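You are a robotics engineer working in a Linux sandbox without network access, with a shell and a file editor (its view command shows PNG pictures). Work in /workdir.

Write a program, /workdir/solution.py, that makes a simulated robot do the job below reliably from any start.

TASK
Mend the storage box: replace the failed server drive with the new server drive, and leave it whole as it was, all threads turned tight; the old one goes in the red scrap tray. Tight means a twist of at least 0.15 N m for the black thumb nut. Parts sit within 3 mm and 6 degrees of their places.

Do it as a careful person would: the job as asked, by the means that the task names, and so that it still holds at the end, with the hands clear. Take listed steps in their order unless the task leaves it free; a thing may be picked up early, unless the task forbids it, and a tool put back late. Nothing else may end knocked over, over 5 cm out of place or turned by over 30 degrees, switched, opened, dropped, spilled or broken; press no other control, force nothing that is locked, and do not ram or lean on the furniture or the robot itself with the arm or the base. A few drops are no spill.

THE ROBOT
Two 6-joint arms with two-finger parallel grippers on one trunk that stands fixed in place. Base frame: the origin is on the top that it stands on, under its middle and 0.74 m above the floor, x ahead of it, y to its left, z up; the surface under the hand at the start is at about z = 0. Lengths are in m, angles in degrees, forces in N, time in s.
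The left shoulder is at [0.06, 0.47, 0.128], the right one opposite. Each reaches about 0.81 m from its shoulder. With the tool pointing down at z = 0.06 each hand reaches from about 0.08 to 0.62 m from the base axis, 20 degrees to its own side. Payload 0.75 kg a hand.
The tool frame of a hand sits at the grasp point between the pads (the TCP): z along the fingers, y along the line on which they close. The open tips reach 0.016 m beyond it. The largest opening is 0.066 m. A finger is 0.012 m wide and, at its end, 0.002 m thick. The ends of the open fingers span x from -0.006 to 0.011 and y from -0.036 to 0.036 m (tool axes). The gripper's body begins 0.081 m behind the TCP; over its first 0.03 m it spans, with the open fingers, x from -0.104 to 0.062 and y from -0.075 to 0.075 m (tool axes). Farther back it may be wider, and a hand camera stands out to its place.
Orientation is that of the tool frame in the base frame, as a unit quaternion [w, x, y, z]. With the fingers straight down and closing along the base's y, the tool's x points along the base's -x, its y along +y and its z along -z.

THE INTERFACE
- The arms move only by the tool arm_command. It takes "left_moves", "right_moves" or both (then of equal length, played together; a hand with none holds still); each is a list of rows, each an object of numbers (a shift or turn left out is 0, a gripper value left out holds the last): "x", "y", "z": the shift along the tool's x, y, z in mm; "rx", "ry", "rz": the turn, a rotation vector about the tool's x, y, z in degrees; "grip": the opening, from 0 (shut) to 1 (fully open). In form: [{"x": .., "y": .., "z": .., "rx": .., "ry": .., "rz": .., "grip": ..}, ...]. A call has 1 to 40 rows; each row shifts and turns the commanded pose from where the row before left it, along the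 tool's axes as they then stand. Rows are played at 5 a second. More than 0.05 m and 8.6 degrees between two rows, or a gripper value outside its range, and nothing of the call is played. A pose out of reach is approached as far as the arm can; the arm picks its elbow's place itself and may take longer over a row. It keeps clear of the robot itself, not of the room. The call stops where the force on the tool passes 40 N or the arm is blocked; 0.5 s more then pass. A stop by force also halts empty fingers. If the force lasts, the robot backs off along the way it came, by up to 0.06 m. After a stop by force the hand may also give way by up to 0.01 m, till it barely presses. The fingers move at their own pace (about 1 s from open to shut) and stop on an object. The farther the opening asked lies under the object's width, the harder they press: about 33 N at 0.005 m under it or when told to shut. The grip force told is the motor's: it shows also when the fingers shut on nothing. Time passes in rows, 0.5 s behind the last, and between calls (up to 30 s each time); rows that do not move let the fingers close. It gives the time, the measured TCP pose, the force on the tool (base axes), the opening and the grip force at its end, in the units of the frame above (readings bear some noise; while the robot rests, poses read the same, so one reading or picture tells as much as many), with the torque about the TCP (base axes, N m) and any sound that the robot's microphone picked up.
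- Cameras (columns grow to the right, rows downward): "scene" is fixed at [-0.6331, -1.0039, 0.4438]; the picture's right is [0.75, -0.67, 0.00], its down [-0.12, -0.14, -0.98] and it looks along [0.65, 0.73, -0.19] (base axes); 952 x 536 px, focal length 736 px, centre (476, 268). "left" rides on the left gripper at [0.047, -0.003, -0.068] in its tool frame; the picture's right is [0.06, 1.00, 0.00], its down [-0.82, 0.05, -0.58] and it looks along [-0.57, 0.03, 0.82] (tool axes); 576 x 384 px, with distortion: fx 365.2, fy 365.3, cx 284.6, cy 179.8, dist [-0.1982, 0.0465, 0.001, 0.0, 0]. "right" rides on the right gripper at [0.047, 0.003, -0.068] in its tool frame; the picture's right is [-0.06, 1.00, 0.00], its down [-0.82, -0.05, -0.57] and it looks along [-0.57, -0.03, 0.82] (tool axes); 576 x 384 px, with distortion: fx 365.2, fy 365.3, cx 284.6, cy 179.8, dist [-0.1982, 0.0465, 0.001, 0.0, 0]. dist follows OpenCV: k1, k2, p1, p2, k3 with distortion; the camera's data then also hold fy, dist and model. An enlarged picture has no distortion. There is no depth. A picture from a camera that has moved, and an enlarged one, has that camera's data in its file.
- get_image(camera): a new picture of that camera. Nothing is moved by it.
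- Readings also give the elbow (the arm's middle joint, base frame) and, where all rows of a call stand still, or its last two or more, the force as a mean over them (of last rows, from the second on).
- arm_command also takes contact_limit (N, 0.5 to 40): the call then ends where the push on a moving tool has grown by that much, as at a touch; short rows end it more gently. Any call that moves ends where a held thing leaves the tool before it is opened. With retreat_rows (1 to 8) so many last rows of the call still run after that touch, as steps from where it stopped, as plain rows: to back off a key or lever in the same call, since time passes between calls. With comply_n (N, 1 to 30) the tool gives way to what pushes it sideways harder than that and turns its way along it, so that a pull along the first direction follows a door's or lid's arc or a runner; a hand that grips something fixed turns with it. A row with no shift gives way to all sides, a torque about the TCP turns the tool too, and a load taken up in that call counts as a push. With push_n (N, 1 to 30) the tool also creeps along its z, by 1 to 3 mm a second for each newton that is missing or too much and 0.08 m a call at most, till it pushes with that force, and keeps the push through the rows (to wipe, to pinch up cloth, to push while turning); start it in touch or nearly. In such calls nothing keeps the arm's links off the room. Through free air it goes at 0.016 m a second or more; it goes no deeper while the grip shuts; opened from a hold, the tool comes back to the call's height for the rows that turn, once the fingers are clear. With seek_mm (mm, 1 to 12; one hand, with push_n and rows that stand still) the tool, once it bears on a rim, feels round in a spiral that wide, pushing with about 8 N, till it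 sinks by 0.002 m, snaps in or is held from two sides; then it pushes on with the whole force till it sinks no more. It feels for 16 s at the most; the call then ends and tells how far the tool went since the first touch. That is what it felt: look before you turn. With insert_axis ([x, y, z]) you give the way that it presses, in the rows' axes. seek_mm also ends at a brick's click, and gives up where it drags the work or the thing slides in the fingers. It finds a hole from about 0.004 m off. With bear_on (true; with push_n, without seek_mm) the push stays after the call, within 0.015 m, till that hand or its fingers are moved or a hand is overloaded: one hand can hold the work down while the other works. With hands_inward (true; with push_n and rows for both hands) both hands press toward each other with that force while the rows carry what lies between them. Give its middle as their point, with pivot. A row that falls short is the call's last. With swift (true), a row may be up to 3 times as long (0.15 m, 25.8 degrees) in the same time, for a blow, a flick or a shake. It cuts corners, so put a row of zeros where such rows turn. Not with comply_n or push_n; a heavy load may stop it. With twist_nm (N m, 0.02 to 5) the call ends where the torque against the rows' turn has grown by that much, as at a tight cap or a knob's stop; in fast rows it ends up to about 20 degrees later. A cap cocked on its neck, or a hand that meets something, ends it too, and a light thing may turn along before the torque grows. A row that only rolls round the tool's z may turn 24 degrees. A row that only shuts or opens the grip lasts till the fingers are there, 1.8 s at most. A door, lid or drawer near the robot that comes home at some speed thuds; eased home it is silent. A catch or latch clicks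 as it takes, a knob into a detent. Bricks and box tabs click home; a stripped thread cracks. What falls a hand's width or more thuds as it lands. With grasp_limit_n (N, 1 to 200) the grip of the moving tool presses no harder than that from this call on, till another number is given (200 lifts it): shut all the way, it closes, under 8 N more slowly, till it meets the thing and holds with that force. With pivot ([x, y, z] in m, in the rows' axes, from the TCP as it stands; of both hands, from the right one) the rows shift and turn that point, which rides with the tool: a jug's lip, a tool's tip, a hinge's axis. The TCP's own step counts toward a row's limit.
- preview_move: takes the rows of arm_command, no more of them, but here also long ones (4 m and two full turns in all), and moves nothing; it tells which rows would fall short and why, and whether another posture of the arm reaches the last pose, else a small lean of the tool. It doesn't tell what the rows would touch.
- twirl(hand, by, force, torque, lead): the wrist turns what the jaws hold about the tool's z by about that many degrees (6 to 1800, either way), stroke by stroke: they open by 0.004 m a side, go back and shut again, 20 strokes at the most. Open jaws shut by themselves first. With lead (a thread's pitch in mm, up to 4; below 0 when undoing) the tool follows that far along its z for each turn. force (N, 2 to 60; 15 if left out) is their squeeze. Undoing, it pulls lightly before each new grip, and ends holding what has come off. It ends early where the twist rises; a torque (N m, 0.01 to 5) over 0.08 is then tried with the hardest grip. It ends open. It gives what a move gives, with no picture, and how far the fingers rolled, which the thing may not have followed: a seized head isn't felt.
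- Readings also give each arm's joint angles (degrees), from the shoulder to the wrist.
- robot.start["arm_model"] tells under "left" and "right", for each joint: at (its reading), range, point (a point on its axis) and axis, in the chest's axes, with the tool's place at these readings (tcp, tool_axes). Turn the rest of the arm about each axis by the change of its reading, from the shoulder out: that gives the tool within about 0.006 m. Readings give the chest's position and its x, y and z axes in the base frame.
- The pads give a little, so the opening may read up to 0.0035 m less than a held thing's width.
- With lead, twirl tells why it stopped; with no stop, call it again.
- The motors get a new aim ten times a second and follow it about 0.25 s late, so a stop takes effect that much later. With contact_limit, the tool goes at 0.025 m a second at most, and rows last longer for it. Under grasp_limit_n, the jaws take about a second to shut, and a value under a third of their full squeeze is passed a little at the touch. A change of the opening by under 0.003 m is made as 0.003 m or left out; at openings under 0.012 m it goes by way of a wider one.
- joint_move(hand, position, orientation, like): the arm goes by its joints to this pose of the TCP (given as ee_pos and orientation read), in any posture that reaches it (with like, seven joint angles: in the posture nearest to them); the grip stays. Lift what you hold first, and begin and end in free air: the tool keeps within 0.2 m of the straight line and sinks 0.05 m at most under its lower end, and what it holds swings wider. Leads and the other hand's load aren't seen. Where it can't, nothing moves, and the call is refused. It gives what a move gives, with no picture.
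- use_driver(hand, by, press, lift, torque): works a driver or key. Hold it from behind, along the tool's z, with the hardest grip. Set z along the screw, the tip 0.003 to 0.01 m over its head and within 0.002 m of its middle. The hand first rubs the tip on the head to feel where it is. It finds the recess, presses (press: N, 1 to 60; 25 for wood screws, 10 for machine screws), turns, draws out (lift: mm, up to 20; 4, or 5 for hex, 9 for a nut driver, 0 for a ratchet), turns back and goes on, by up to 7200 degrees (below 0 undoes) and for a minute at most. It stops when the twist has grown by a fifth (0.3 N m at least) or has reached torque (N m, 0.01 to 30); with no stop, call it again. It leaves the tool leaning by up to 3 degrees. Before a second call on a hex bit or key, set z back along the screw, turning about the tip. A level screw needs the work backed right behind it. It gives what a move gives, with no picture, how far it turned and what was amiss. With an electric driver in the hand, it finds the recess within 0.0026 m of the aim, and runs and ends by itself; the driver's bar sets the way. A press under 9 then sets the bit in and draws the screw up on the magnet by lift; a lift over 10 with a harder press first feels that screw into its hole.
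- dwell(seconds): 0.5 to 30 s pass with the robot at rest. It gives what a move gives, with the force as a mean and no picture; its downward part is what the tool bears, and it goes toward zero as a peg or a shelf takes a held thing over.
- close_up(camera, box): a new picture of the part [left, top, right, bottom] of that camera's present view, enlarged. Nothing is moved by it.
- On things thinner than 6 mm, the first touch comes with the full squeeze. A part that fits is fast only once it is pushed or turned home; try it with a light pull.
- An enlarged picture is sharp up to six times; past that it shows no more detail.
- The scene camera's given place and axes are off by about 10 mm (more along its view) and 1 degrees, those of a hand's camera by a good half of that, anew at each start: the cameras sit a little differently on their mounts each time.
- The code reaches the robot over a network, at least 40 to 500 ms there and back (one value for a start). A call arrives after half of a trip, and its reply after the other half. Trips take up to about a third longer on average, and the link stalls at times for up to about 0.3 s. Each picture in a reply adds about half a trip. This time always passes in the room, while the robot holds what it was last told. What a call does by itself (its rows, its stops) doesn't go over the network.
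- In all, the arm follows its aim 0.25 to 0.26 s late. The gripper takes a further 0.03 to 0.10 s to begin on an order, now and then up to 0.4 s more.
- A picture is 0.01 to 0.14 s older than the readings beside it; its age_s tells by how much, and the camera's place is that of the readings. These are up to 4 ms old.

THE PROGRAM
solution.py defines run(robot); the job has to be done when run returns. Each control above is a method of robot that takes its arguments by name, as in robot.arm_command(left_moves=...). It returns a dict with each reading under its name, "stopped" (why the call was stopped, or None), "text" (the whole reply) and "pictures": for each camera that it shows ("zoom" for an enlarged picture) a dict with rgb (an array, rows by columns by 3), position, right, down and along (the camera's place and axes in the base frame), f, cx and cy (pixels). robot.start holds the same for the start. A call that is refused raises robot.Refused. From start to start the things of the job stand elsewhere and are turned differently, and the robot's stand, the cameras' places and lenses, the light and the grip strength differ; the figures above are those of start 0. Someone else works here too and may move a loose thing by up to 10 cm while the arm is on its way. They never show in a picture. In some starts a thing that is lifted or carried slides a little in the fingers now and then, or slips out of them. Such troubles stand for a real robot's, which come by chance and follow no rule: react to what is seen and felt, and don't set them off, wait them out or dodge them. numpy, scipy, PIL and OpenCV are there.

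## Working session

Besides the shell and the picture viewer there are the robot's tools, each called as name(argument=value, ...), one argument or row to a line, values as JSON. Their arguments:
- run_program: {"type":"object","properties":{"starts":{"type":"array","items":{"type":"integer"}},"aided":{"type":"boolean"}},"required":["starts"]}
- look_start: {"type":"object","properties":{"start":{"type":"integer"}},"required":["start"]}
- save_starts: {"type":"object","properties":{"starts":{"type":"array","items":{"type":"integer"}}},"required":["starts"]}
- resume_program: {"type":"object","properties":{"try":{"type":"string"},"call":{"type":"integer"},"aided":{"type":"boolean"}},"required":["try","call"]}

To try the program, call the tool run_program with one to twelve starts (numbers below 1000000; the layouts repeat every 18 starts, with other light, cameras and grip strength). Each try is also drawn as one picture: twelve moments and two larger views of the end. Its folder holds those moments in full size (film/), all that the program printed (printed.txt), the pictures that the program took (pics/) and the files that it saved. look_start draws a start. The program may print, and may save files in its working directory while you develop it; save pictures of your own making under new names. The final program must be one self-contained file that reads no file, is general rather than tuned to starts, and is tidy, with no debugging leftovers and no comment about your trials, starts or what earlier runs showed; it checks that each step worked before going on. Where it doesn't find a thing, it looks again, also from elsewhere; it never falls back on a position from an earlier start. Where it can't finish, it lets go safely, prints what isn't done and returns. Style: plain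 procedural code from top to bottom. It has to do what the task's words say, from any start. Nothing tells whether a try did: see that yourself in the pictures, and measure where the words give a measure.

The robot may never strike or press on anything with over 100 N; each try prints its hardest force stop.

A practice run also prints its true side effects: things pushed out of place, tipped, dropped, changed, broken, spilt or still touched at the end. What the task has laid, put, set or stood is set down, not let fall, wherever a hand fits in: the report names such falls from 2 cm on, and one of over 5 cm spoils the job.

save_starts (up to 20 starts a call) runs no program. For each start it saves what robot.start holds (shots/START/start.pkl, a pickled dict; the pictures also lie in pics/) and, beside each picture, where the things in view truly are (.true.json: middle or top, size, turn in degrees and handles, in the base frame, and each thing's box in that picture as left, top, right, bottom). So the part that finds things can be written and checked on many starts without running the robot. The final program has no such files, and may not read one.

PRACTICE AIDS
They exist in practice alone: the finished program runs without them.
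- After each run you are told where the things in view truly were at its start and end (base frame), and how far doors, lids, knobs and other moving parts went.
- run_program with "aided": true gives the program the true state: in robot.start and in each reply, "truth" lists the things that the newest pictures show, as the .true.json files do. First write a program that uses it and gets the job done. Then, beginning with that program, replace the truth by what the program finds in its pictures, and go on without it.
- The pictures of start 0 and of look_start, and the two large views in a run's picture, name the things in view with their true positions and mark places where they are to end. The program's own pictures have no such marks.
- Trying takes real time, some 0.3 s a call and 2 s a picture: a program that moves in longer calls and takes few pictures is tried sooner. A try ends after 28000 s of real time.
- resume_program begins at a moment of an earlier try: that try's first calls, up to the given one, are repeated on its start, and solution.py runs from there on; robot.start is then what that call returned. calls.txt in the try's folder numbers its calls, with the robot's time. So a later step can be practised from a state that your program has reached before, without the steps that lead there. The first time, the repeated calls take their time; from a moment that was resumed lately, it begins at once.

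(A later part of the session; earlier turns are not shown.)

```bash
cd /workdir; sed -n 1,330p dev/p8_*.py
```

```text
# ---------------------------------------------------------------- looking

def survey(shift=0.0):
    """Take pictures all over the table from high above it."""
    pics = []
    for hand in SIDE:
        for k, (x, y) in enumerate(((0.26 - shift, 0.46), (0.38, 0.22 + shift), (0.16 + shift, 0.1))):
            for turn in (-135, -45, 45, 135)[::(-1)**k]:
                swing(hand, [upright(hand, [x, y * SIDE[hand], 0.32], turn + 600 * shift)], FULL_OPENING)
                pics.append(picture(hand))
        swing(hand, [rest_pose(hand)])
    return pics


def middle_of(name):
    """The middle of a part's upper half, and the distance from which it fits well into a picture."""
    corners = lattice(assembly(name), 1)
    low, high = corners.min(0), corners.max(0)
    distance = 0.16 + 0.4 * (high - low)[:2].max() + 0.12 * (name in S["fallen"])
    return apply(where(name), low + (high - low) * [0.5, 0.5, 0.75]), distance


def look_at(hand, name, earlier=(), faces=0):
    """A picture of a part from where the hand sees most of it, and from another side than the earlier pictures.

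    With faces, views along the part's x are preferred: they show the drives' labels.
    """
    if not riders(OTHER[hand]):
        park(OTHER[hand])
    target, distance = middle_of(name)
    sides = [unit(inv(pic["eye"])[:3, 3] - target) for pic in earlier if pic["hand"] == hand]

    def worth(T):
        side = unit((T @ S[hand]["mount"])[:3, 3] - target)
        new = min([0.8] + [np.linalg.norm(side - other) for other in sides])
        return edges_from(hand, T, name) * new * (1 + faces * (side @ where(name)[:3, 0])**2)

    poses = viewpoints(hand, target, distance, (-15, 5, 25))
    if not poses:
        return []
    travel(hand, max(poses, key=worth), FULL_OPENING)
    return [picture(hand)]


def nearer_hands(name):
    return sorted(SIDE, key=lambda hand: np.linalg.norm(where(name)[:3, 3] - shoulder(hand)))


def locate(name, hand=None):
    """Find a part where it was last seen, else round about there, else anywhere on the table."""
    hand = hand or nearer_hands(name)[0]
    seated = S["parts"][name]["owner"] == "chassis"
    name = "chassis" if seated else name
    loosen(name, [3, 3, 0.2, 0.1, 0.1, 2])
    pics, feet = [], (0, 0.004) if "drive" in name else (0,)
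    for looker in (hand, hand, OTHER[hand]):
        new = look_at(looker, name, pics)
        pics += new
        if new and (see(new[0], name, 0.72) or len(pics) > 1 and identify(name, pics, feet)):
            return
    for looker in SIDE:
        park(looker)
    if not identify(name, pics + survey(), feet):
        raise Trouble("the %s can't be found" % name)


def inspect(name):
    """Pictures of a fallen part from four sides, enlarged if it is small in them."""
    pics, place = [], apply(where(name), centre_of(name))
    for hand in np.repeat(nearer_hands(name), 4):
        for pic in look_at(hand, name, pics) if len(pics) < 4 else ():
            middle = np.clip(project(pic, apply(pic["eye"], place)), 60, np.array(pic["rgb"].shape[1::-1]) - 60)
            pics.append(picture(hand, np.r_[middle - 60, middle + 60]) if name in NUTS else pic)
    return pics


def find_fallen(name, known):
    """Find a fallen part in whatever pose; unless its place is known roughly, the whole table is searched for it."""
    spots, views = np.vstack([level(z, 0.01).reshape(-1, 3) for z in np.arange(0.008, 0.22, 0.016)]), []
    for _ in range(5):
        if not known and not views:
            for hand in SIDE:
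                park(hand)
            loosen("chassis", [3, 3, 0, 0, 0, 2])
            pics = survey()
            review(pics, "chassis")
            views = [evidence(pic, name, before) for pic, before in zip(pics, S["survey"])]
        if not known:
            put(name, likely_poses(name, views, spots)[0][0], FIXED)
        pics = inspect(name)
        near = np.linalg.norm((spots - apply(where(name), centre_of(name)))[:, :2], axis=1) < 0.05
        if pics and choose_pose(name, pics, likely_poses(name, [evidence(pic, name) for pic in pics] + views[:24 * (name not in NUTS)], spots[near])):
            return
        spots, known = spots[known | ~near], False
    raise Trouble("the fallen %s can't be found" % name)


def watch(hand, name, axis):
    """Bring the other hand to where it sees both the box and the part held over it, looking along an axis of the box."""
    other, target = OTHER[hand], apply(where("chassis"), [0, 0, 0.14])

    def worth(T):
        across = abs(unit((T @ S[other]["mount"])[:3, 3] - target) @ where("chassis")[:3, axis])
        return edges_from(other, T, name) * edges_from(other, T, "chassis")**0.5 * (0.1 + across**2)

    poses = viewpoints(other, target, 0.27, (10, 25, 40, 55))
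    if poses:
        travel(other, max(poses, key=worth), FULL_OPENING)
    return [hand] + [other] * bool(poses)


def check_hold(name, hands):
    """Measure anew how a part sits in the fingers; the cameras of these hands look at it, and at the box if it is near."""
    hand = S["parts"][name]["owner"]
    pics = [picture(looker) for looker in hands]
    near = np.linalg.norm(where(name)[:2, 3] - where("chassis")[:2, 3]) < 0.12
    before = best = (-1, S["x"], S["P"])
    for slip, trust in ((0.7, 1), (4, 0.96)):
        S["x"], S["P"] = before[1].copy(), before[2].copy()
        give(name, slip * np.array([1, 0.1, 1, 0.15, 1.5, 0.15]))  # it slides and turns in the plane of the pads
        matched = trust * sum(found["count"] for found in [see(pic, name, 0.6) for pic in pics] if found)
        if matched > best[0]:
            best = (matched, S["x"], S["P"])
    S["x"], S["P"] = best[1:]
    loosen("chassis", [0.4, 0.4, 0, 0, 0, 0.15])
    for pic in pics if near else ():
        see(pic, "chassis", 0.6)


# ---------------------------------------------------------------- taking and setting down

def carrying(name, pose):
    """The tool pose that puts a held part at a pose."""
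    return pose @ inv(S["parts"][name]["pose"] @ nudge(value(name)))


def glance(hand, name, least):
    """Tell whether a part shows right under the hand, and refine its place."""
    pic, seated = picture(hand), S["parts"][name]["owner"] == "chassis"
    give("chassis" if seated else name, [1, 1, 0, 0, 0, 0.5], where("chassis" if seated else name)[:3, 3])
    return any([seated and see(pic, "chassis"), see(pic, name, least)])


def reach_for(hand, name, hold):
    """Bring the open fingers round a part, looking on the way; close by, the hand's shadow hides some of its edges."""
    def grasp(height=0.0):
        return backed(name, where(name) @ hold, height)

    park(OTHER[hand])
    travel(hand, grasp(0.04) if name in S["fallen"] else lifted(hand, grasp(), grasp()[2, 3] + 0.05), opening_for(name))
    for height, least in ((0.022, 0.55), (0, 0.48), (None, 0.4)):
        if not glance(hand, name, least):
            raise Trouble("the %s isn't where it was" % name)
        if height is not None:
            line(hand, grasp(height), 8)
            settle(hand, lambda: grasp(height), [1, 1, 2 if height else 1, 0.7, 0.7, 1], tries=5)


def close_on(hand, name):
    set_grip(hand, 0)
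    if not holding(hand, name):
        set_grip(hand, opening_for(name))
        raise Trouble("the fingers didn't close on the " + name)


def pull(hand, name, start, forces):
    """Pull a part straight up from the tool pose start, harder and harder; tells whether it came along."""
    q = readings_for(hand, start)
    for force in forces:
        S["heard"], free_rise = "", gap(forward(hand, q + leaning_on(hand, [0, 0, force])), forward(hand, q))[2]
        stopped, rise = bear(hand, q, force), gap(where(hand), start)[2]
        trace('pull', force, gap(where(hand), start), 'of %.0f' % free_rise, S["reply"][hand + "_contact_force"], S[hand]["width"])
        if not holding(hand, name):
            return False
        if S["heard"] or rise > 0.6 * free_rise:
            bear(hand, readings_for(hand, raised(start, rise / 1000)), 0)
            return True
        if stopped:
            break
    bear(hand, q, 0)
    return False


def hold_down(hand, T):
    """Lean on the box with the shut fingertips, at the tool pose T in the box's frame."""
    for k in range(3):
        (line if k else travel)(hand, run_up(where("chassis") @ T)[k], opening=0)
        see(picture(hand), "chassis", 0.6)
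    settle(hand, lambda: run_up(where("chassis") @ T)[-1], [1.5, 1.5, 4, 2, 2, 2], tries=4)
    line(hand, raised(where("chassis") @ T, -0.004), 3, free=False, contact_limit=6)
    bear(hand, S[hand]["q"], -30)
    trace('held down', offset(where("chassis") @ T, where(hand)), S["reply"][hand + "_contact_force"])


def unplug(hand, name):
    """Pull a drive off its plug; if that takes more than the box weighs, the other hand holds the box down."""
    start, held, other = where(hand), inv(where(hand)) @ where(name), OTHER[hand]
    free = pull(hand, name, start, (10, 14, 18))
    T = None if free or not holding(hand, name) else pressing_pose(other)
    if T is not None:
        hold_down(other, inv(where("chassis")) @ T)
        free = pull(hand, name, start, (24, 29, 34, 39, 44))
        bear(other, S[other]["q"], 0)
        for pose in run_up(T)[::-2]:
            line(other, pose, 10, free=False)
    if not free:
        S["barred"] = [(hand, name, "chassis")] * (T is None and holding(hand, name))
        set_grip(hand, GRIP[name]["opening"])
        line(hand, raised(where(hand), 0.04), 8)
        raise Trouble("the %s doesn't come free" % name)
    put(name, held, [1, 0.3, 1, 0.4, 1, 0.4], hand)
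    park(other)


def pick(hand, name, hold):
    """Take a part and lift it clear of where it was."""
    seated = S["parts"][name]["owner"] == "chassis"
    reach_for(hand, name, hold)
    close_on(hand, name)
    start = where(hand)
    if seated and "drive" in name:
        unplug(hand, name)
    else:
        hand_to(name, hand, [0.4, 0.4, 0.4, 0.4, 0.4, 0.4])
    line(hand, raised(start, GRIP[name]["lift"] if seated else 0.04), 5)
    check_hold(name, [hand])


def unhook(hand, name):
    """Open the fingers by stages; a pad that has caught on the handle and drags it along is scraped off lengthwise."""
    for opening, force in ((0.03, 12), (0.042, 15), (0.054, 18), (0.066, 20)):
        before = where(name)
        set_grip(hand, opening)
        loosen(name, [1, 5, 0.5, 0.5, 0.5, 1])
        dragged = not see(picture(hand), name, 0.6) or abs(offset(before, where(name), [0, 0, 0.1])[1]) > 3.5
        trace('unhook', offset(before, where(name), [0, 0, 0.1]))
        if not dragged:
            return
        T, shifts = where(hand), np.outer(np.sin(np.linspace(0, 2 * np.pi, 13)), 0.014 * before[:3, 0])
        path = [readings_for(hand, frame(shift) @ T) + leaning_on(hand, [0, 0, -force]) for shift in shifts]
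        play(hand, path + [readings_for(hand, T)], free=False)
        loosen(name, [8, 3, 0.5, 0.5, 0.5, 2])
        see(picture(hand), name, 0.6)


def let_go(hand, name, owner=None):
    """Open the fingers and draw them straight up off a part."""
    hand_to(name, owner, [0.7, 0.7, 1, 0.5, 0.5, 0.5])
    if name == "hood" and name not in S["fallen"]:
        unhook(hand, name)
    set_grip(hand, max(opening_for(name), S[hand]["width"]))
    T = where(hand)
    line(hand, backed(name, T, 0.04) if name in S["fallen"] else lifted(hand, T, T[2, 3] + 0.045), 8)


def tip_down(hand, name):
    """Lower a part that leans on one end, in an arc about that end; it turns between the pads as the tool comes upright."""
    T, corners = where(hand) @ frame([0, 0, PAD]), apply(where(name), corners_of(name))
    foot, turn, back = corners[corners[:, 2].argmin()], tipping(where(name)[:3, 2]), tipping(-T[:3, 2])
    path = [frame(apply(nudge(np.r_[ORIGIN, share * turn], foot), T[:3, 3]), rot(0.7 * share * back) @ T[:3, :3])
            for share in np.linspace(0, 0.95, 25)]
    put(name, inv(path[-1] @ frame([0, 0, -PAD])) @ nudge(np.r_[ORIGIN, 0.95 * turn], foot) @ where(name), SEATED, hand)
    play(hand, [readings_for(hand, pose @ frame([0, 0, -PAD])) for pose in path], free=False)


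def set_down(hand, name, pose):
    travel(hand, carrying(name, raised(pose, 0.04)))
    check_hold(name, [hand])
    line(hand, carrying(name, raised(pose, 0.008)), 8)
    settle(hand, lambda: carrying(name, raised(pose, 0.008)), [3, 3, 1.5, 0.8, 0.8, 3], tries=4)
    line(hand, carrying(name, raised(pose, -0.0015)), 3, free=False, contact_limit=12)
    if pose[2, 2] > 0 and abs(pose[2, 0]) > 0.2 and name in ON_RODS:
        tip_down(hand, name)
    let_go(hand, name)
    if name not in S["fallen"]:
        put(name, flat(*where(name)[:2, 3], heading(where(name)), pose[2, 3]), [1.5, 1.5, 0.5, 0.2, 0.2, 1])
        if not see(picture(hand), name, 0.6):
            locate(name, hand)


def lay_aside(hand, name, goals=()):
    set_down(hand, name, free_spot(hand, name, goals))


def fetch(name, goals):
    """Take a part with a hand that reaches one of the goals(), if need be by way of the table; gives hand and goal."""
    for _ in range(2):
        choice = choose_grasp(name, where(name), goals())
        locate(name, choice and choice[0])
        choice = choose_grasp(name, where(name), goals())
        if choice:
            pick(choice[0], name, choice[1])
            return choice[0], choice[2]
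        choice = choose_grasp(name, where(name))
        if not choice:
            break
        pick(choice[0], name, choice[1])
        lay_aside(choice[0], name, goals())
    raise Trouble("the %s is out of reach" % name)


def in_tray(name):
    return (np.abs(apply(inv(where("tray")) @ where(name), centre_of(name))) < [0.062, 0.077, 0.06]).all()


def recover(name):
    """Find a fallen part and turn it over, by stages if need be, till it stands upright on the table or lies in its place."""
    for stage in range(5):
        find_fallen(name, stage > 0)
        if alike(name, where(name), seat_of(name)) and abs(off_seat(name)[2]) < 3:
            hand_to(name, "chassis", FIXED)
        if S["parts"][name]["owner"] or alike(name, where(name), flat(*where(name)[:2, 3], heading(where(name)))) or name == "old drive" and in_tray(name):
            del S["fallen"][name]
            return
        hand, hold, S["fallen"][name] = choose_pinch(name)
        pick(hand, name, hold)
        lay_aside(hand, name)
    raise Trouble("the fallen %s can't be set upright" % name)


def seat_of(name, height=0.0):
    return where("chassis") @ raised(S["seat"][name], height)


def off_seat(name):
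    """How far a part lies from its seat."""
    return offset(seat_of(name), where(name))
```

```bash
cd /workdir; sed -n 331,600p dev/p8_*.py; cat dev/p9_*.py
```

```text
def feel_about(hand, T, force, width):
    """Lean on what lies under the tool pose T and rub to and fro, so that a hole finds its rod."""
    out = unit((T[:3, 3] - shoulder(hand)) * [1, 1, 0])
    side, lean = np.cross([0, 0, 1], out), leaning_on(hand, [0, 0, -force])
    path = [readings_for(hand, T), readings_for(hand, T) + lean]
    for k in range(1, 33):
        shift = min(1, k / 8) * np.sin(k * np.pi / 2) * out + np.interp(k, [0, 8, 24, 32], [0, 1, -1, 0]) * side
        path.append(readings_for(hand, frame(width * shift) @ T) + lean)
    play(hand, path, free=False)


# ---------------------------------------------------------------- the steps of the job

def take_off(name):
    """Lift the hood, the fan bridge or the clamp bar off the rods and lay it on the table."""
    if S["parts"][name]["owner"] != "chassis":
        return locate(name)
    hand, _ = fetch(name, tuple)
    lay_aside(hand, name)


def put_on(name):
    """Thread the clamp bar, the fan bridge or the hood onto the rods and let it down to its seat."""
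    hand, _ = fetch(name, lambda: [seat_of(name)])
    tips, holes = ON_RODS[name], [[s * ROD, 0, 0.155 - S["seat"][name][2, 3] - ON_RODS[name]] for s in BOTH]

    def over(height):
        return carrying(name, seat_of(name, height))

    def sunk():
        return 0.155 - apply(inv(where("chassis")) @ where(name), holes)[:, 2].max()

    travel(hand, over(GRIP[name]["lift"]))
    lookers = watch(hand, name, 1)
    check_hold(name, lookers)
    settle(hand, lambda: over(GRIP[name]["lift"]), [2, 2, 5, 1, 1, 0.7], tries=4)
    for attempt in range(6):
        line(hand, over(tips + 0.005), 6, free=False)
        check_hold(name, lookers)
        settle(hand, lambda: over(tips + 0.003), [0.8, 0.8, 1.5, 0.6, 0.4, 0.3], tries=6)
        feel_about(hand, over(tips), 2.5 + 0.3 * attempt, 0.002 + 0.0004 * attempt)
        line(hand, over(tips - 0.003), 2, free=False)
        check_hold(name, lookers)
        if sunk() > 0.0015:
            break
    else:
        line(hand, over(GRIP[name]["lift"]), 6, free=False)
        park(OTHER[hand])
        raise Trouble("the %s doesn't go onto the rods" % name)
    line(hand, over(-0.001), 3, free=False, contact_limit=12)
    let_go(hand, name, "chassis")
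    confirm_seat(name, lookers)


def looks_seated(name, pics):
    """Measure a part and the box, each by itself, and tell whether the part lies on its seat."""
    hand_to(name, None, [1, 1, 2, 1, 1, 0.5])
    loosen("chassis", [1, 1, 0, 0, 0, 0.4])
    seen = [(see(pic, "chassis"), see(pic, name, 0.6))[1] for pic in pics]
    hand_to(name, "chassis", FIXED)
    trace('seat', off_seat(name))
    return any(seen) and (np.abs(off_seat(name)) < [6, 6, 3, 2, 1.5, 3]).all()


def confirm_seat(name, lookers):
    """Check that a part has come all the way down, where rods or guides centre it; from then on it counts as seated."""
    pics = [picture(looker) for looker in lookers]
    further = (looks_seated(name, look_at(hand, name, pics)) for hand in nearer_hands("chassis"))
    if not looks_seated(name, pics) and not any(further):
        raise Trouble("the %s isn't in its place" % name)
    absorb("chassis", name, ORIGIN, S["seat"][name], np.diag([1, 1, 1, 1, 1, 4.0]))
    put(name, S["seat"][name], SEATED, "chassis")


def grip_nut(hand, name, turn):
    """Turn the open fingers back round a nut, till the wrist stands at turn, centre them on it and shut them."""
    def grasp():
        return upright(hand, apply(where(name), [0, 0, GRIP[name]["height"]]), turn)

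    set_grip(hand, 0.036)
    roll(hand, S[hand]["q"][5] * SIDE[hand] - readings_for(hand, grasp())[5] * SIDE[hand])
    glance(hand, name, 0.5)
    settle(hand, grasp, [0.8, 0.8, 1, 0.6, 0.6, 6], tries=5)
    close_on(hand, name)


def turn_nut(hand, name, turn, pause=0):
    torque = roll(hand, turn, pause)
    part = S["parts"][name]
    part["pose"] = raised(part["pose"], -PITCH * turn / 360)
    part["pose"][2, 3] = np.clip(part["pose"][2, 3], 0.151, 0.156)
    return torque


def comes_off(hand):
    """Pull lightly at a nut, again and again; one that its thread still holds is left as it was."""
    start, q = where(hand), S[hand]["q"]
    for force in (2, 2, 3, 3, 3):
        rise = gap(where(hand), start)[2] / 1000
        play(hand, [readings_for(hand, raised(start, rise + 0.0015)) + leaning_on(hand, [0, 0, force])], free=False)
        trace('pull', force, gap(where(hand), start)[:3], S["reply"][hand + "_contact_force"])
        if gap(where(hand), start)[2] > 3.5:
            return True
    play(hand, [q], free=False)
    return False


def reach_for_nut(name, turn):
    """Bring a hand round a nut that is on its rod; gives that hand."""
    choice = choose_grasp(name, where(name))
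    locate(name, choice and choice[0])
    choice = choose_grasp(name, where(name))
    if not choice:
        raise Trouble("the %s is out of reach" % name)
    grasp = upright(choice[0], apply(where(name), [0, 0, GRIP[name]["height"]]), turn)
    reach_for(choice[0], name, inv(where(name)) @ grasp)
    return choice[0]


def unscrew(name):
    """Undo a thumb nut and lay it on the table."""
    if S["parts"][name]["owner"] != "chassis":
        return locate(name)
    hand = reach_for_nut(name, -STROKE / 2)
    for _ in range(16):
        grip_nut(hand, name, -STROKE / 2)
        turn_nut(hand, name, -STROKE)
        if S["parts"][name]["pose"][2, 3] > 0.1545 and holding(hand, name) and comes_off(hand):
            break
    else:
        raise Trouble("the %s doesn't come off" % name)
    put(name, inv(raised(downward(ORIGIN, 0), GRIP[name]["height"])), [1, 0.3, 1, 0.5, 0.5, 0], hand)
    line(hand, raised(where(hand), GRIP[name]["lift"]), 5)
    lay_aside(hand, name)


def start_nut(name):
    """Set a thumb nut on its rod and turn it till the thread holds it; gives the hand that is still on it."""
    hand, _ = fetch(name, lambda: [seat_of(name) @ flat(0, 0, yaw) for yaw in range(0, 360, 60)])

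    def over(height):
        T = upright(hand, seat_of(name, 0.006 + height)[:3, 3], STROKE / 2)
        return frame(-T[:3, :3] @ (inv(where(hand)) @ where(name))[:3, 3]) @ T

    travel(hand, over(0.02))
    for attempt in range(5):
        check_hold(name, [hand])
        held = inv(where(hand)) @ where(name)
        if np.linalg.norm(held[:2, 3]) > 0.003 or held[2, 2] > -np.cos(np.radians(5)):
            raise Trouble("the %s sits askew in the fingers" % name)
        line(hand, over(0.004), 5)
        settle(hand, lambda: over(0.003), [0.6, 0.6, 1.5, 0.6, 0.6, 6], tries=6)
        line(hand, over(0), free=False)
        play(hand, [readings_for(hand, over(-0.0005)) + leaning_on(hand, [0, 0, -3])], free=False)
        trace('nut down', off_seat(name), S["reply"][hand + "_contact_force"])
        if attempt:
            feel_about(hand, over(-0.0005), 3, 0.001 + 0.0005 * attempt)
        roll(hand, STROKE)
        if not comes_off(hand):
            put(name, raised(S["seat"][name], 0.0045), SEATED, "chassis")
            return hand
        line(hand, raised(where(hand), 0.012), 5)
        swing(hand, [over(0.015)])
    raise Trouble("the %s doesn't take the thread" % name)


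def screw_on(name):
    """Put a thumb nut on its rod and turn it till the twist has risen enough over that of the free thread."""
    hand = reach_for_nut(name, STROKE / 2) if S["parts"][name]["owner"] == "chassis" else start_nut(name)
    running, enough, rises = S["running"].setdefault((hand, name), []), TIGHT, [0, 0]
    for _ in range(16):
        grip_nut(hand, name, STROKE / 2)
        turned, peak = 0, 0
        while turned < STROKE:
            step = 10 if max(rises[-4:]) > 0.07 else 100 if S["parts"][name]["pose"][2, 3] > 0.1522 else 30
            step = min(step, STROKE - turned)
            twist, turned = turn_nut(hand, name, step, 2), turned + step
            running += [min(twist, 0.15)] * (len(running) < 12)
            rises.append(twist - np.median(running))
            peak = max(peak, rises[-1])
            trace('twist %s %d %d %.2f %.2f w %.4f' % (name, _, turned, twist, rises[-1], S[hand]["width"]))
            if sorted(rises)[-3] > enough:  # single readings are noisy
                set_grip(hand, GRIP[name]["opening"])
                line(hand, raised(where(hand), 0.04), 8)
                return confirm_seat(name, [hand])
            if S[hand]["width"] < 0.0207 or peak > max(0.15, rises[-1] + 0.12):  # the fingers slide: grip anew
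                enough = max(enough - 0.015, 0.18)
                break
    raise Trouble("the %s doesn't get tight" % name)


def find_failed_drive():
    """Tell the bay of the drive with the red stripe, and which way the drives' labels face."""
    pics, stripe = [], [[0, y, 0.1] for y in np.linspace(-0.025, 0.025, 9)]
    for hand in nearer_hands("chassis") * 3:
        for pic in look_at(hand, "chassis", pics, 20 * bool(pics)):
            see(pic, "chassis")
            pics.append(dict(pic, eye=inv(where(hand + " camera"))))
        red = [count_colour(pics, apply(where(bay), stripe), "red")[1].sum() for bay in BAYS]
        label = dark_share(BAYS[0], -1, pics) - dark_share(BAYS[-1], 1, pics)
        trace('red', red, 'label', label)
        if sorted(red)[-1] > 6 + 2 * sorted(red)[-2] and abs(label) > 0.25:
            break
    else:
        raise Trouble("the failed drive can't be told from the others")
    for bay in BAYS:
        S["seat"][bay] = SEAT[bay] @ flat(0, 0, 180 * (label < 0))
        put(bay, S["seat"][bay], SEATED, "chassis")
    bay = BAYS[int(np.argmax(red))]
    del S["parts"][bay]
    S["seat"]["old drive"] = S["seat"]["new drive"] = S["seat"][bay]
    put("old drive", S["seat"][bay], SEATED, "chassis")


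def tray_spots():
    return [where("tray") @ flat(x, y, yaw, 0.004)
            for x, y in ((0, 0), (-0.02, -0.035), (-0.02, 0.035), (0.02, -0.035), (0.02, 0.035)) for yaw in range(0, 360, 45)]


def scrap_old_drive():
    """Pull the failed drive and stand it in the tray."""
    locate("tray")
    hand, spot = fetch("old drive", tray_spots)
    spot = inv(where("tray")) @ spot
    travel(hand, carrying("old drive", where("tray") @ raised(spot, 0.05)))
    if not see(picture(hand), "tray", 0.6):
        raise Trouble("the tray isn't where it was")
    set_down(hand, "old drive", where("tray") @ spot)


def fit_new_drive():
    """Slide the new drive into the empty bay and press it home."""
    name = "new drive"
    hand, _ = fetch(name, lambda: [seat_of(name)])

    def over(height):
        return carrying(name, seat_of(name, height))

    travel(hand, over(GRIP[name]["lift"]))
    lookers = watch(hand, name, 0)
    heights = [GRIP[name]["lift"], 0.065]
    for attempt in range(5):
        for height in heights:
            line(hand, over(height), 8, free=False)
            check_hold(name, lookers)
            settle(hand, lambda: over(height), [1, 1, 4, 0.7, 0.7, 1], [0, 0, 0.1], tries=5)
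        S["heard"] = ""
        line(hand, over(0.002), 5, free=False, contact_limit=12)
        if off_seat(name)[2] > 6:
            feel_about(hand, over(off_seat(name)[2] / 1000), 4, 0.003 + 0.0007 * attempt)
            line(hand, over(0.002), 5, free=False, contact_limit=12 + 2 * attempt)
        if off_seat(name)[2] < 6:
            break
        heights = [off_seat(name)[2] / 1000 + 0.006]
    else:
        line(hand, over(GRIP[name]["lift"]), 6, free=False)
        raise Trouble("the new drive doesn't go into its bay")
    for force in (12, 18, 24, 30, 35, 40, 45):
        stopped = bear(hand, readings_for(hand, over(0)), -force)
        trace('push', force, off_seat(name), S["reply"][hand + "_contact_force"], S["heard"])
        if S["heard"] or stopped:
            break
    snapped = bool(S["heard"])
    bear(hand, readings_for(hand, over(0)), 0)
    let_go(hand, name, "chassis")
    confirm_seat(name, lookers)
    if not snapped:
        raise Trouble("the new drive hasn't snapped home")


def get_ready():
    """Raise the hands, and learn how each camera sees its own fingers."""
    for hand in SIDE:
        line(hand, raised(where(hand), max(0.32 - where(hand)[2, 3], 0.005)))
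        swing(hand, [rest_pose(hand)])
    for hand in SIDE:
        for opening in (0.03, FULL_OPENING):
            set_grip(hand, opening)
            pic = picture(hand)
            see_fingers(pic)
        if pic["rgb"].std() < 5:
            raise Trouble("the %s camera shows nothing" % hand)
        S[hand]["lens"] = dict(pic, hidden=finger_mask(pic, pic["eye"] @ where(hand), FULL_OPENING))
        S[hand]["black"] = np.median(pic["rgb"][S[hand]["lens"]["hidden"] > 0], 0).astype(np.float32)


def find_things():
    """Find the box, the tray and the new drive, and map what else stands on the table."""
    put("chassis", flat(9, 9, -90), FIXED)
    for name in ("hood",) + NUTS:
        put(name, SEAT[name], SEATED, "chassis")
    pics, missing = [], {"chassis": 0, "tray": 0, "new drive": 0.004}
    for shift in (0, 0.04, -0.04):
        pics += survey(shift)
        missing = {name: foot for name, foot in missing.items() if not identify(name, pics, (foot,))}
        if not missing:
            break
    else:
        raise Trouble("can't find: " + ", ".join(missing))
    S["survey"] = pics[:]
    put("holder", raised(where("new drive"), -0.004), FIXED)
    S["heights"] = survey_heights(pics, {"chassis": 0.04, "tray": 0.02, "holder": 0.03})
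    for hand in nearer_hands("new drive") * 2:
        label = dark_share("new drive", -1, pics) - dark_share("new drive", 1, pics)
        if abs(label) > 0.25:
            break
        pics += look_at(hand, "new drive", pics, 20)
    put("new drive", where("new drive") @ flat(0, 0, 180 * (label < 0)), [3, 3, 0.5, 0.5, 0.5, 2])
    close = []
    for hand in ["left"] * 3 + ["right"] * 3:
        for pic in look_at(hand, "chassis", close):
            see(pic, "chassis", 0.7)
            close.append(pic)


def uncover(*names):
    for name in names:
        put(name, SEAT[name], SEATED, "chassis")


def free_hands():
    """Set down whatever a hand still holds, and draw both hands back."""
    for hand in sorted(SIDE, key=lambda hand: len(riders(hand))):
        for name in riders(hand):
            lay_aside(hand, name)
        if S[hand]["width"] < 0.06:
            set_grip(hand, S[hand]["width"] + 0.008)
        park(hand)


STEPS = [("getting ready", get_ready), ("finding the things", find_things),
         ("undoing the left nut", unscrew, "left nut"), ("undoing the right nut", unscrew, "right nut"),
         ("taking off the hood", take_off, "hood"), ("", uncover, "bridge", "bar", *BAYS),
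         ("taking off the fan bridge", take_off, "bridge"), ("taking off the clamp bar", take_off, "bar"),
         ("finding the failed drive", find_failed_drive), ("scrapping the failed drive", scrap_old_drive),
         ("fitting the new drive", fit_new_drive), ("putting on the clamp bar", put_on, "bar"),
         ("putting on the fan bridge", put_on, "bridge"), ("putting on the hood", put_on, "hood"),
         ("tightening the left nut", screw_on, "left nut"), ("tightening the right nut", screw_on, "right nut"),
         ("drawing back the hands", free_hands)]


def attempt(step, *args):
    """Do a step, starting it over with free hands after a trouble; tells whether it got done."""
    for again in range(6):
        try:
            if again:
                free_hands()
                for name in list(S["fallen"]):
                    recover(name)
            step(*args)
            return True
        except (Trouble, S["robot"].Refused) as trouble:
            print("Trouble:", trouble)
    return False


def run(robot):
    begin(robot)
    for k, (title, step, *args) in enumerate(STEPS):
        if not attempt(step, *args):
            attempt(free_hands)
            print("Not done:", ", ".join(title for title, *_ in STEPS[k:] if title))
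            return
    print("The box is mended.")
```

```bash
cd /workdir; cat dev/devaid.py; cat dev/t_first.py dev/t_case.py dev/t_sum.py dev/snap.sh dev/build.py
```

```text
np.set_printoptions(precision=1,suppress=True,linewidth=200)
import traceback
DEV=dict(n=0,calls=0,truth={},base='',time=0,depth=0,live=False)
def trace(*a):
    if DEV['live']:
        with open('trace.txt','a') as f: print(' '*DEV['depth']+'',*a,file=f)
    else: print(*a)
class Spy:
    def __init__(s,r): s.r=r; s.start=r.start; s.Refused=r.Refused; note_truth(r.start); DEV['live']=True
    def __getattr__(s,k):
        f=getattr(s.r,k)
        def g(**kw):
            r=f(**kw); DEV['calls']+=1; note_truth(r)
            if 'time' in r:
                DEV['time']=r['time']
                extra=r['text'].split('chest axes')[1].split('\n',1)[1:]
                if r.get('stopped'): trace('[%d STOPPED] %s'%(DEV['calls'],r['stopped']))
                if extra and 'mean' not in extra[0][:40] and 'head pan' not in extra[0][:40] or extra and 'heard' in extra[0]: trace('[%d %s] %s'%(DEV['calls'],k,extra[0].replace('\n',' | ')[:330]))
            return r
        return g
def note_truth(r):
    if r.get('truth'): DEV['truth']=r['truth']
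HEAVY=('robot','reply','heights','survey')
def state(full=False):
    st={k:v for k,v in S.items() if k not in(('robot','reply','survey') if full else HEAVY)}
    for h in SIDE:
        if h in st and not full: st[h]={k:v for k,v in st[h].items() if k!='lens'}
        elif h in st and 'lens' in st[h]: st[h]=dict(st[h],lens={k:v for k,v in st[h]['lens'].items() if k not in('channels','colours','fits')})
    return copy.deepcopy(st)
def checkpoint(tag):
    take_reply(S['robot'].dwell(seconds=0.5))
    pickle.dump((state(True),dict(DEV)),open('ck_%d.pkl'%DEV['calls'],'wb')); trace('CHECKPOINT',tag,'call',DEV['calls'],'time',DEV['time'])
def restore(robot,run,call):
    st,dv=pickle.load(open('/workdir/runs/%s/ck_%d.pkl'%(run,call),'rb')); S.clear(); S.update(st); DEV.update(dv); DEV['n']=0; DEV['calls']=call; DEV['depth']=0
    if robot is not None: S['robot']=Spy(robot); take_reply(robot.start)
    else: DEV['live']=False
_picture=picture
def picture(hand,box=None):
    pic=_picture(hand,box); DEV['n']+=1; pic['n']=DEV['n']
    p={k:v for k,v in pic.items() if k not in('rgb','hidden','colours','channels')}; p['png']=cv2.imencode('.png',pic['rgb'])[1]
    pickle.dump((p,state(),DEV['truth']),open('pic%03d.pkl'%DEV['n'],'wb')); return pic
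def loadpic(run,n,keep_state=False):
    p,st,tr=pickle.load(open('/workdir/runs/%s/pic%03d.pkl'%(run,n),'rb')); p['rgb']=cv2.imdecode(p.pop('png'),1)
    if not keep_state: S.clear(); S.update(st); DEV['truth']=tr
    p['hidden']=finger_mask(p,inv(where(p['hand']+' camera'))@where(p['hand']),st[p['hand']]['width']); return p
_match=match
def match(*a):
    DEV['last']=f=_match(*a); return f
_measure=measure
def measure(pic,name,edges_at,centre,least,each=0):
    T=inv(where(pic['hand']+' camera'))@where(name); r=_measure(pic,name,edges_at,centre,least,each); f=DEV['last']
    if f is None: trace('pic',pic.get('n'),name,'no edges')
    else:
        trace('pic',pic.get('n'),pic['hand'][0],name,'%.2f n%d e%.2f'%(f['score'],f['count'],f['each way']),offset(T,f['pose'],centre),'' if r else 'REJECTED')
        pic.setdefault('fits',{})[name]=f
        if DEV['live']: cv2.imwrite('fit%03d.jpg'%pic['n'],overlay(pic)[:,:,::-1])
    return r
def overlay(pic,sc=1,g=1):
    im=cv2.resize((255*(pic['rgb']/255.)**g).astype(np.uint8),None,fx=sc,fy=sc,interpolation=cv2.INTER_CUBIC)
    for f in pic.get('fits',{}).values():
        for u,ok in zip(f['pixels'],f['good']):
            cv2.circle(im,tuple(int(a) for a in np.round(((u+.5)*sc-.5)*4)),3,(0,255,0) if ok else (255,0,255),-1,cv2.LINE_AA,2)
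    return im
def truth(name):
    return [t for t in DEV['truth'] if name in t['name'] and 'centre' in t]
def spread(name):
    k=S['block'][name]; return np.sqrt(S['P'][k,k])
def brief(a):
    if isinstance(a,np.ndarray) and a.shape==(4,4): return '(%.0f %.0f %.0f y%.0f t%.0f)'%(*a[:3,3]*1000,heading(a),np.degrees(np.arccos(min(1,abs(a[2,2])))))
    if isinstance(a,(str,bool,int,np.bool_)) or a is None: return str(a)
    if isinstance(a,float): return '%.4g'%a
    if isinstance(a,tuple) and len(a)<4: return ' '.join(map(brief,a))
    if isinstance(a,np.ndarray) and a.size<7: return str(a)
    return '.'
def logged(name,after=None):
    f=globals()[name]
    def g(*a,**k):
        if not DEV['live']: return f(*a,**k)
        if not after: trace('>',name,*map(brief,a),'#%d'%DEV['calls'])
        DEV['depth']+=1
        try: r=f(*a,**k)
        finally: DEV['depth']-=1
        if after: trace('=',name,*[brief(x) for x in a[:2]],'->',brief(r),after(*a),'#%d'%DEV['calls'])
        return r
    globals()[name]=g
def feel(h): return 'F%s w%.1f'%(np.array(S['reply'][h+'_contact_force']),S[h]['width']*1000)
for _n in 'locate pick unplug hold_down set_down fetch watch reach_for let_go confirm_seat identify survey free_hands start_nut'.split(): logged(_n)
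logged('travel',lambda h,T,*a:str(gap(where(h),T)[:3])+' '+feel(h))
logged('line',lambda h,T,*a:str(gap(where(h),T)[:3])+' '+feel(h))
logged('settle',lambda h,G,*a:str(gap(where(h),G())))
logged('feel_about',lambda h,T,*a:str(gap(where(h),T))+' '+feel(h))
logged('comes_off',lambda h:feel(h))
logged('close_on',lambda h,n:feel(h))
logged('choose_grasp',lambda *a:'')
logged('free_spot',lambda *a:'')
logged('check_hold',lambda n,*a:'off seat '+str(off_seat(n)) if n in S['seat'] else '')
def save_ck(): pickle.dump((state(True),dict(DEV)),open('ck_%d.pkl'%DEV['calls'],'wb'))
def wrap_step(k,title,step):
    def g(*args):
        trace('==== STEP',k,title,'#%d t%.0f'%(DEV['calls'],DEV['time'])); DEV['step']=k
        try: step(*args)
        except (Trouble,S['robot'].Refused) as e:
            print('step',k,'#%d'%DEV['calls'],end=' '); trace('TROUBLE',e); compare('trouble'); save_ck(); raise
        if title: compare('step'); save_ck(); trace('CHECKPOINT call',DEV['calls'])
    return g
STEPS=[(t,wrap_step(k,t,f),*a) for k,(t,f,*a) in enumerate(STEPS)]
job=run
def run_steps(first=0,last=99):
    for title,step,*args in STEPS[first:last]:
        if not attempt(step,*args): return print('gave up',title)

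TRUE={'chassis':('chassis',.0785),'hood':('hood',.056),'bridge':('bridge',.009),'bar':('clamp bar',.007),'tray':('tray',.0175),'old drive':('failed',.05),'new drive':('new server',.05),'left nut':('thumb',.0075),'right nut':('thumb',.0075)}
def compare(tag):
    r=S['robot'].get_image(camera='scene'); cv2.imwrite('scene%04d_%s.jpg'%(DEV['calls'],tag),r['pictures']['scene']['rgb'][:,:,::-1]); out=[]
    for n,(key,z) in TRUE.items():
        if n in S['parts'] and truth(key):
            c=apply(where(n),[0,0,z]); t=min(truth(key),key=lambda t:np.linalg.norm(t['centre']-c)); d=(c-t['centre'])*1000
            out.append('%s%s%s'%(n,np.round(d).astype(int),' TILT%d'%t['tilt'] if t['tilt']>3 else '')+(' at %s'%t['centre'] if np.abs(d).max()>14 else ''))
    trace('TRUTH',tag,' '.join(out))
def nuts_true(tag):
    S['robot'].get_image(camera='scene')
    print(tag,[(t['name'][-8:],t['centre'],t.get('turn'),t.get('yaw'),t['tilt']) for t in truth('thumb')+truth('hood')])
def exp_nuts(robot):
    begin(Spy(robot)); run_steps(0,2); nuts_true('start'); print(truth('thumb')[0])
    for n in NUTS: attempt(screw_on,n); nuts_true('tightened original '+n)
    for n in NUTS: attempt(unscrew,n)
    for n in NUTS[::-1]: attempt(screw_on,n); nuts_true('refitted '+n)
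    for n in NUTS:
        h=reach_for_nut(n,0); grip_nut(h,n,0); r=[]
        for k in range(14): r.append(round(float(turn_nut(h,n,-10,2)),2))
        print('undo',n,r); set_grip(h,0.04); line(h,raised(where(h),0.04),8); nuts_true('undone')
    free_hands()

# ---- injected drops (practice only): DEV['drop'] = rows of carrying left before the fingers let go
_command=command
def command(hand,rows,free=True,**o):
    if riders(hand) and DEV.get('drop') is not None and len(rows)>2 and DEV.get('dropname',riders(hand)[0]) in riders(hand):
        k=DEV['drop']; DEV['drop']-=len(rows)-2
        if DEV['drop']<0:
            DEV['drop']=None; rows=[dict(r) for r in rows[:k+3]]; rows[k]['grip']=min(1,(S[hand]['width']+0.012)/0.066)
            take_reply(S['robot'].arm_command(**{hand+'_moves':rows+[{'x':0}]*2})); n=riders(hand)[0]
            trace('INJECTED DROP',n,brief(where(n))); DEV['dropped']=brief(where(n)); rows=[{'grip':0}]; free=True; o={}
    return _command(hand,rows,free,**o)
def true_of(name):
    S['robot'].get_image(camera='scene'); c=truth(TRUE[name][0])
    for h in SIDE:
        S['robot'].get_image(camera=h); c=c+truth(TRUE[name][0])
    return min(c,key=lambda t:np.linalg.norm(np.array(t['centre'])[:2]-where(name)[:2,3])) if c else None
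def exp_drops(robot):
    import random; begin(Spy(robot)); run_steps(0,2); rnd=random.Random(int(1e4*abs(robot.start['left_ee_pos'][0]))); cases=[]
    for k,name,rows in ((2,'left nut',45),(3,'right nut',45),(4,'hood',60),(5,None,0),(6,'bridge',50),(7,'bar',50),(8,None,0),(9,'old drive',55),(10,'new drive',50)):
        if not name: run_steps(k,k+1); continue
        DEV['drop']=rnd.randrange(12,rows); DEV['dropname']=name; DEV['dropped']=None
        try: STEPS[k][1](*STEPS[k][2:])
        except (Trouble,robot.Refused) as e: print(e,end='; ')
        if not DEV['dropped']: print(name,'not dropped'); free_hands(); continue
        free_hands(); first=DEV['n']+1; survey(); t=true_of(name); print('from',DEV['dropped'],'->',t and (t['centre'],t['tilt']),'pics',first)
        cases.append((name,first,t)); pickle.dump(cases,open('cases.pkl','wb')); DEV['drop']=None
        if t is None: continue
        if np.linalg.norm(np.array(t['centre'])[:2]-where('chassis')[:2,3])<0.13 and t['centre'][2]>0.07: return
        S['heights']=stamp(S['heights'],[box(-500*max(t['size']),500*max(t['size']),-500*max(t['size']),500*max(t['size']),0,2000*t['centre'][2],'dark')],flat(*t['centre'][:2],0))
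        put(name,flat(9,9,0),FIXED)

def restore_pic(robot,run,call,n,calls):
    restore(robot,run,call); st=pickle.load(open('/workdir/runs/%s/pic%03d.pkl'%(run,n),'rb'))[1]
    for h in SIDE: st[h]['lens']=S[h]['lens']
    S.update(st); DEV['calls']=calls; take_reply(robot.start)

_choose_pose=choose_pose
def choose_pose(name,pics,poses):
    DEV['tries']=DEV.get('tries',0)+1; st=state(True); r=_choose_pose(name,pics,poses)
    if DEV['live']:
        c=apply(where(name),centre_of(name)); ts=truth(TRUE[name][0]); t=min(ts,key=lambda t:np.linalg.norm(t['centre']-c)) if ts else None
        pickle.dump((name,[(p['n'],p['eye']) for p in pics],poses,st,t),open('case%03d.pkl'%pics[0]['n'],'wb'))
        msg='[p%d %s t%.0f/%s e%s]'%(pics[0]['n'],'ok' if r else 'no',np.degrees(np.arccos(np.clip(where(name)[2,2],-1,1))),t and t['tilt'],t and '%.0f'%(1000*np.linalg.norm(t['centre']-c)))
        trace('FOUND',name,msg,t and t['centre']); print(msg,end=' ')
    return r
for _n in 'find_fallen recover tip_down'.split(): logged(_n)
logged('choose_pinch',lambda *a:'')
def toss(name,rng,tilts=(50,110)):
    hand,_=fetch(name,tuple); spot=free_spot(hand,name); hold=inv(where(name))@where(hand)
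    for k in range(300):
        a=rng.uniform(0,7); R=rot([0,0,rng.uniform(0,360)])@rot(rng.uniform(*tilts)*np.array([np.cos(a),np.sin(a),0]))
        T=flat(*spot[:2,3],0)@resting(name,R)@hold; T=raised(T,max(0.03,0.03-headroom(T)))
        if margin(hand,T)>5 and margin(hand,raised(T,0.05))>3 and headroom(T,terrain(0.03,[name]))>0.01 and route(hand,T): break
    else: T=raised(spot,0.1)@hold
    travel(hand,T); take_reply(S['robot'].arm_command(**{hand+'_moves':[{'grip':1}]+[{'x':0}]*3}))
    try: command(hand,[{'grip':1}])
    except Trouble: pass
    line(hand,lifted(hand,where(hand),where(hand)[2,3]+0.05),free=False)
def exp_falls(robot,names,upto=9):
    begin(Spy(robot)); run_steps(0,upto); rng=np.random.default_rng(int(1e4*abs(robot.start['left_ee_pos'][0]))); lost=set()
    for name in names:
        if name in lost or name not in S['parts']: continue
        print(name,end=': '); trace('==== TOSS',name)
        try: toss(name,rng)
        except (Trouble,robot.Refused) as e: print('toss failed',e); attempt(free_hands); continue
        for k in range(2):
            try: free_hands(); name in S['fallen'] and recover(name); t=true_of(name); print('done',t and t['tilt']); break
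            except (Trouble,robot.Refused) as e: print('TROUBLE #%d p%d'%(DEV['calls'],DEV['n']),e,end='; '); trace('TROUBLE',e); compare('trouble'); save_ck()
        else:
            print(); lost.add(name); S['fallen'].pop(name,None)
            if S['parts'][name]['owner'] in SIDE: return
# survey-level search on all saved surveys
from t_surv import *
core.trace=lambda *a:0
for f in sorted(glob.glob('/workdir/runs/%s*/trace.txt'%sys.argv[1])):
    run=f.split('/')[-2]; fresh=False
    for l in open(f):
        if '> survey' in l: fresh='STEP' not in last
        if l.strip(): last=l
        if 'FOUND' in l and fresh:
            fresh=False
            if len(sys.argv)>2 and sys.argv[2] not in l: continue
            n=int(l.split('[p')[1].split()[0]); name,pics,t,k=load_survey(run,n); t0=time.time()
            views=[evidence(p,name,b) for p,b in zip(pics,S['survey'])]; out=[]
            spots=np.vstack([level(z, 0.01).reshape(-1, 3) for z in np.arange(0.008, 0.22, 0.016)])
            for i in range(3):
                c=apply(likely_poses(name,views,spots)[0][0],centre_of(name)); e=np.linalg.norm(c-t['centre']) if t else 9
                out.append('%.0f'%(e*1000) if e<0.04 else str((c*1000).astype(int)))
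                if e<0.04: break
                spots=spots[np.linalg.norm((spots-c)[:,:2],axis=1)>0.05]
            print(run,n,name,t and t['centre'],*out,'%.0fs'%(time.time()-t0),flush=True)
# choose_pose offline on saved close looks: t_case.py RUNPREFIX [name filter] [-v] [n ...]
import sys,glob,time
from core import *
import core
from viz import mosaic
def load_case(f):
    run=f.split('/')[-2]; name,eyes,poses,st,t=pickle.load(open(f,'rb')); pics=[loadpic(run,n) for n,_ in eyes]
    S.clear(); S.update(st); S['reply']=None; core.take_reply=lambda r:0
    for p,(n,e) in zip(pics,eyes): p['eye']=e
    return name,pics,t
def cases(prefix,key=''):
    for f in sorted(glob.glob('/workdir/runs/%s*/case*.pkl'%prefix)):
        name,eyes,poses,st,t=pickle.load(open(f,'rb'))
        tag=f.split('/')[-2][:3]+'_'+f.split('/')[-2][9:]+':'+f[-7:-4]+' '+name
        if any(k in tag for k in key.split(',')): yield f,tag,t and np.linalg.norm(st['parts'][name]['pose'][:3,3]+st['parts'][name]['pose'][:3,:3]@centre_of(name)-t['centre'])<0.06
if __name__=='__main__':
    v='-v' in sys.argv; core.trace=lambda *a: v and a[0] in('guess','likely') and print('   ',*a); ims=[]
    for f,tag,there in cases(*sys.argv[1:3]):
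        if not there and '-a' not in sys.argv: continue
        wide=[]
        if 'nut' not in tag and tag[4:10] not in ('82:589','83:457','85:417','85:380'):
            import t_surv; name,sp,_,_=t_surv.load_survey(f.split('/')[-2],int(f[-7:-4])); wide=[evidence(p,name,b) for p,b in zip(sp,S['survey'])]
        name,pics,t=load_case(f); t0=time.time()
        spots=np.vstack([level(z, 0.01).reshape(-1, 3) for z in np.arange(0.008, 0.22, 0.016)])
        near=np.linalg.norm((spots - apply(where(name), centre_of(name)))[:, :2], axis=1) < 0.05
        ok=core._choose_pose(name,pics,likely_poses(name,[evidence(p,name) for p in pics]+wide,spots[near])); T=where(name)
        print(tag,'ok' if ok else 'NO','' if there else 'absent','tilt %.0f/%s'%(np.degrees(np.arccos(np.clip(T[2,2],-1,1))),t and t['tilt']),t and (apply(T,centre_of(name))-t['centre'])*1000,'agree',np.round([100*agreement(p,name) for p in pics]).astype(int),'%.0fs'%(time.time()-t0),flush=True)
        for p in pics:
            p['fits']={}; note_joints(p['hand'],p['q']); see(p,name,0); im=overlay(p,1,0.6); ims.append(cv2.resize(im,(300,int(300*im.shape[0]/im.shape[1])),interpolation=cv2.INTER_AREA))
        ims+=[ims[-1]*0]*(4-len(pics))
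    if '-p' in sys.argv: mosaic(ims,4,sc=1,labels=['']*len(ims))
# summary of runs: troubles, stops, wiggles, twists, worst truth errors
import sys,re,glob
for d in sorted(sum([glob.glob('/workdir/runs/%s*'%a) for a in sys.argv[1:]],[])):
    try: L=open(d+'/trace.txt').read().split('\n')
    except Exception: continue
    out=[]; st=None; feels={}; tw={}; push=[]; stops=[]; rej=0
    for l in L:
        m=re.search(r'==== STEP (\d+)',l)
        if m: st=int(m.group(1))
        if 'feel_about' in l: feels[st]=feels.get(st,0)+1
        if re.match(r'\s*twist',l): a=l.split(); tw.setdefault(st,[]).append('%s:%s:%s'%(a[3],a[4],a[6]))
        if re.match(r'\s*push',l): push.append(l.split()[1])
        if 'STOPPED' in l and 'changed by as much' not in l: stops.append('s%d %s'%(st,re.sub(r'stopped in row|; the comm.*','',l.strip())[:90]))
        if 'TROUBLE' in l: out.append('s%d %s'%(st,l.strip()[8:70]))
    print(d.split('/')[-1],'feels',{k:v for k,v in feels.items() if v>1 or k>13},'push',push[-1:],'tw',[' '.join(v[-3:]) for v in tw.values()])
    for s in stops+out: print('     ',s)
#!/bin/bash
# freezes the dev code and points solution.py at it; $1 = extra python line(s) put into run()
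D=/workdir/snaps/$(date +%d%H%M%S); mkdir -p $D; cp /workdir/dev/p[0-9]_*.py /workdir/dev/devaid.py $D/
sed "s#/workdir/dev/#$D/#g" /workdir/dev/core.py > $D/core.py
cat > /workdir/solution.py <<EOT
import sys; sys.path.insert(0,'$D')
from core import *
import core
def run(robot):
    ${1:-job(Spy(robot))}
EOT
echo $D
import glob,re,sys
s=''.join(open(f).read() for f in sorted(glob.glob('/workdir/dev/p[0-9]_*.py')))
s=''.join(l for l in s.splitlines(True) if not re.match(r'\s*trace\(',l))
s=re.sub(r'\n{4,}','\n\n\n',s)
open(sys.argv[1] if len(sys.argv)>1 else '/workdir/solution.py','w').write(s); print(len(s.splitlines()),'lines')
```

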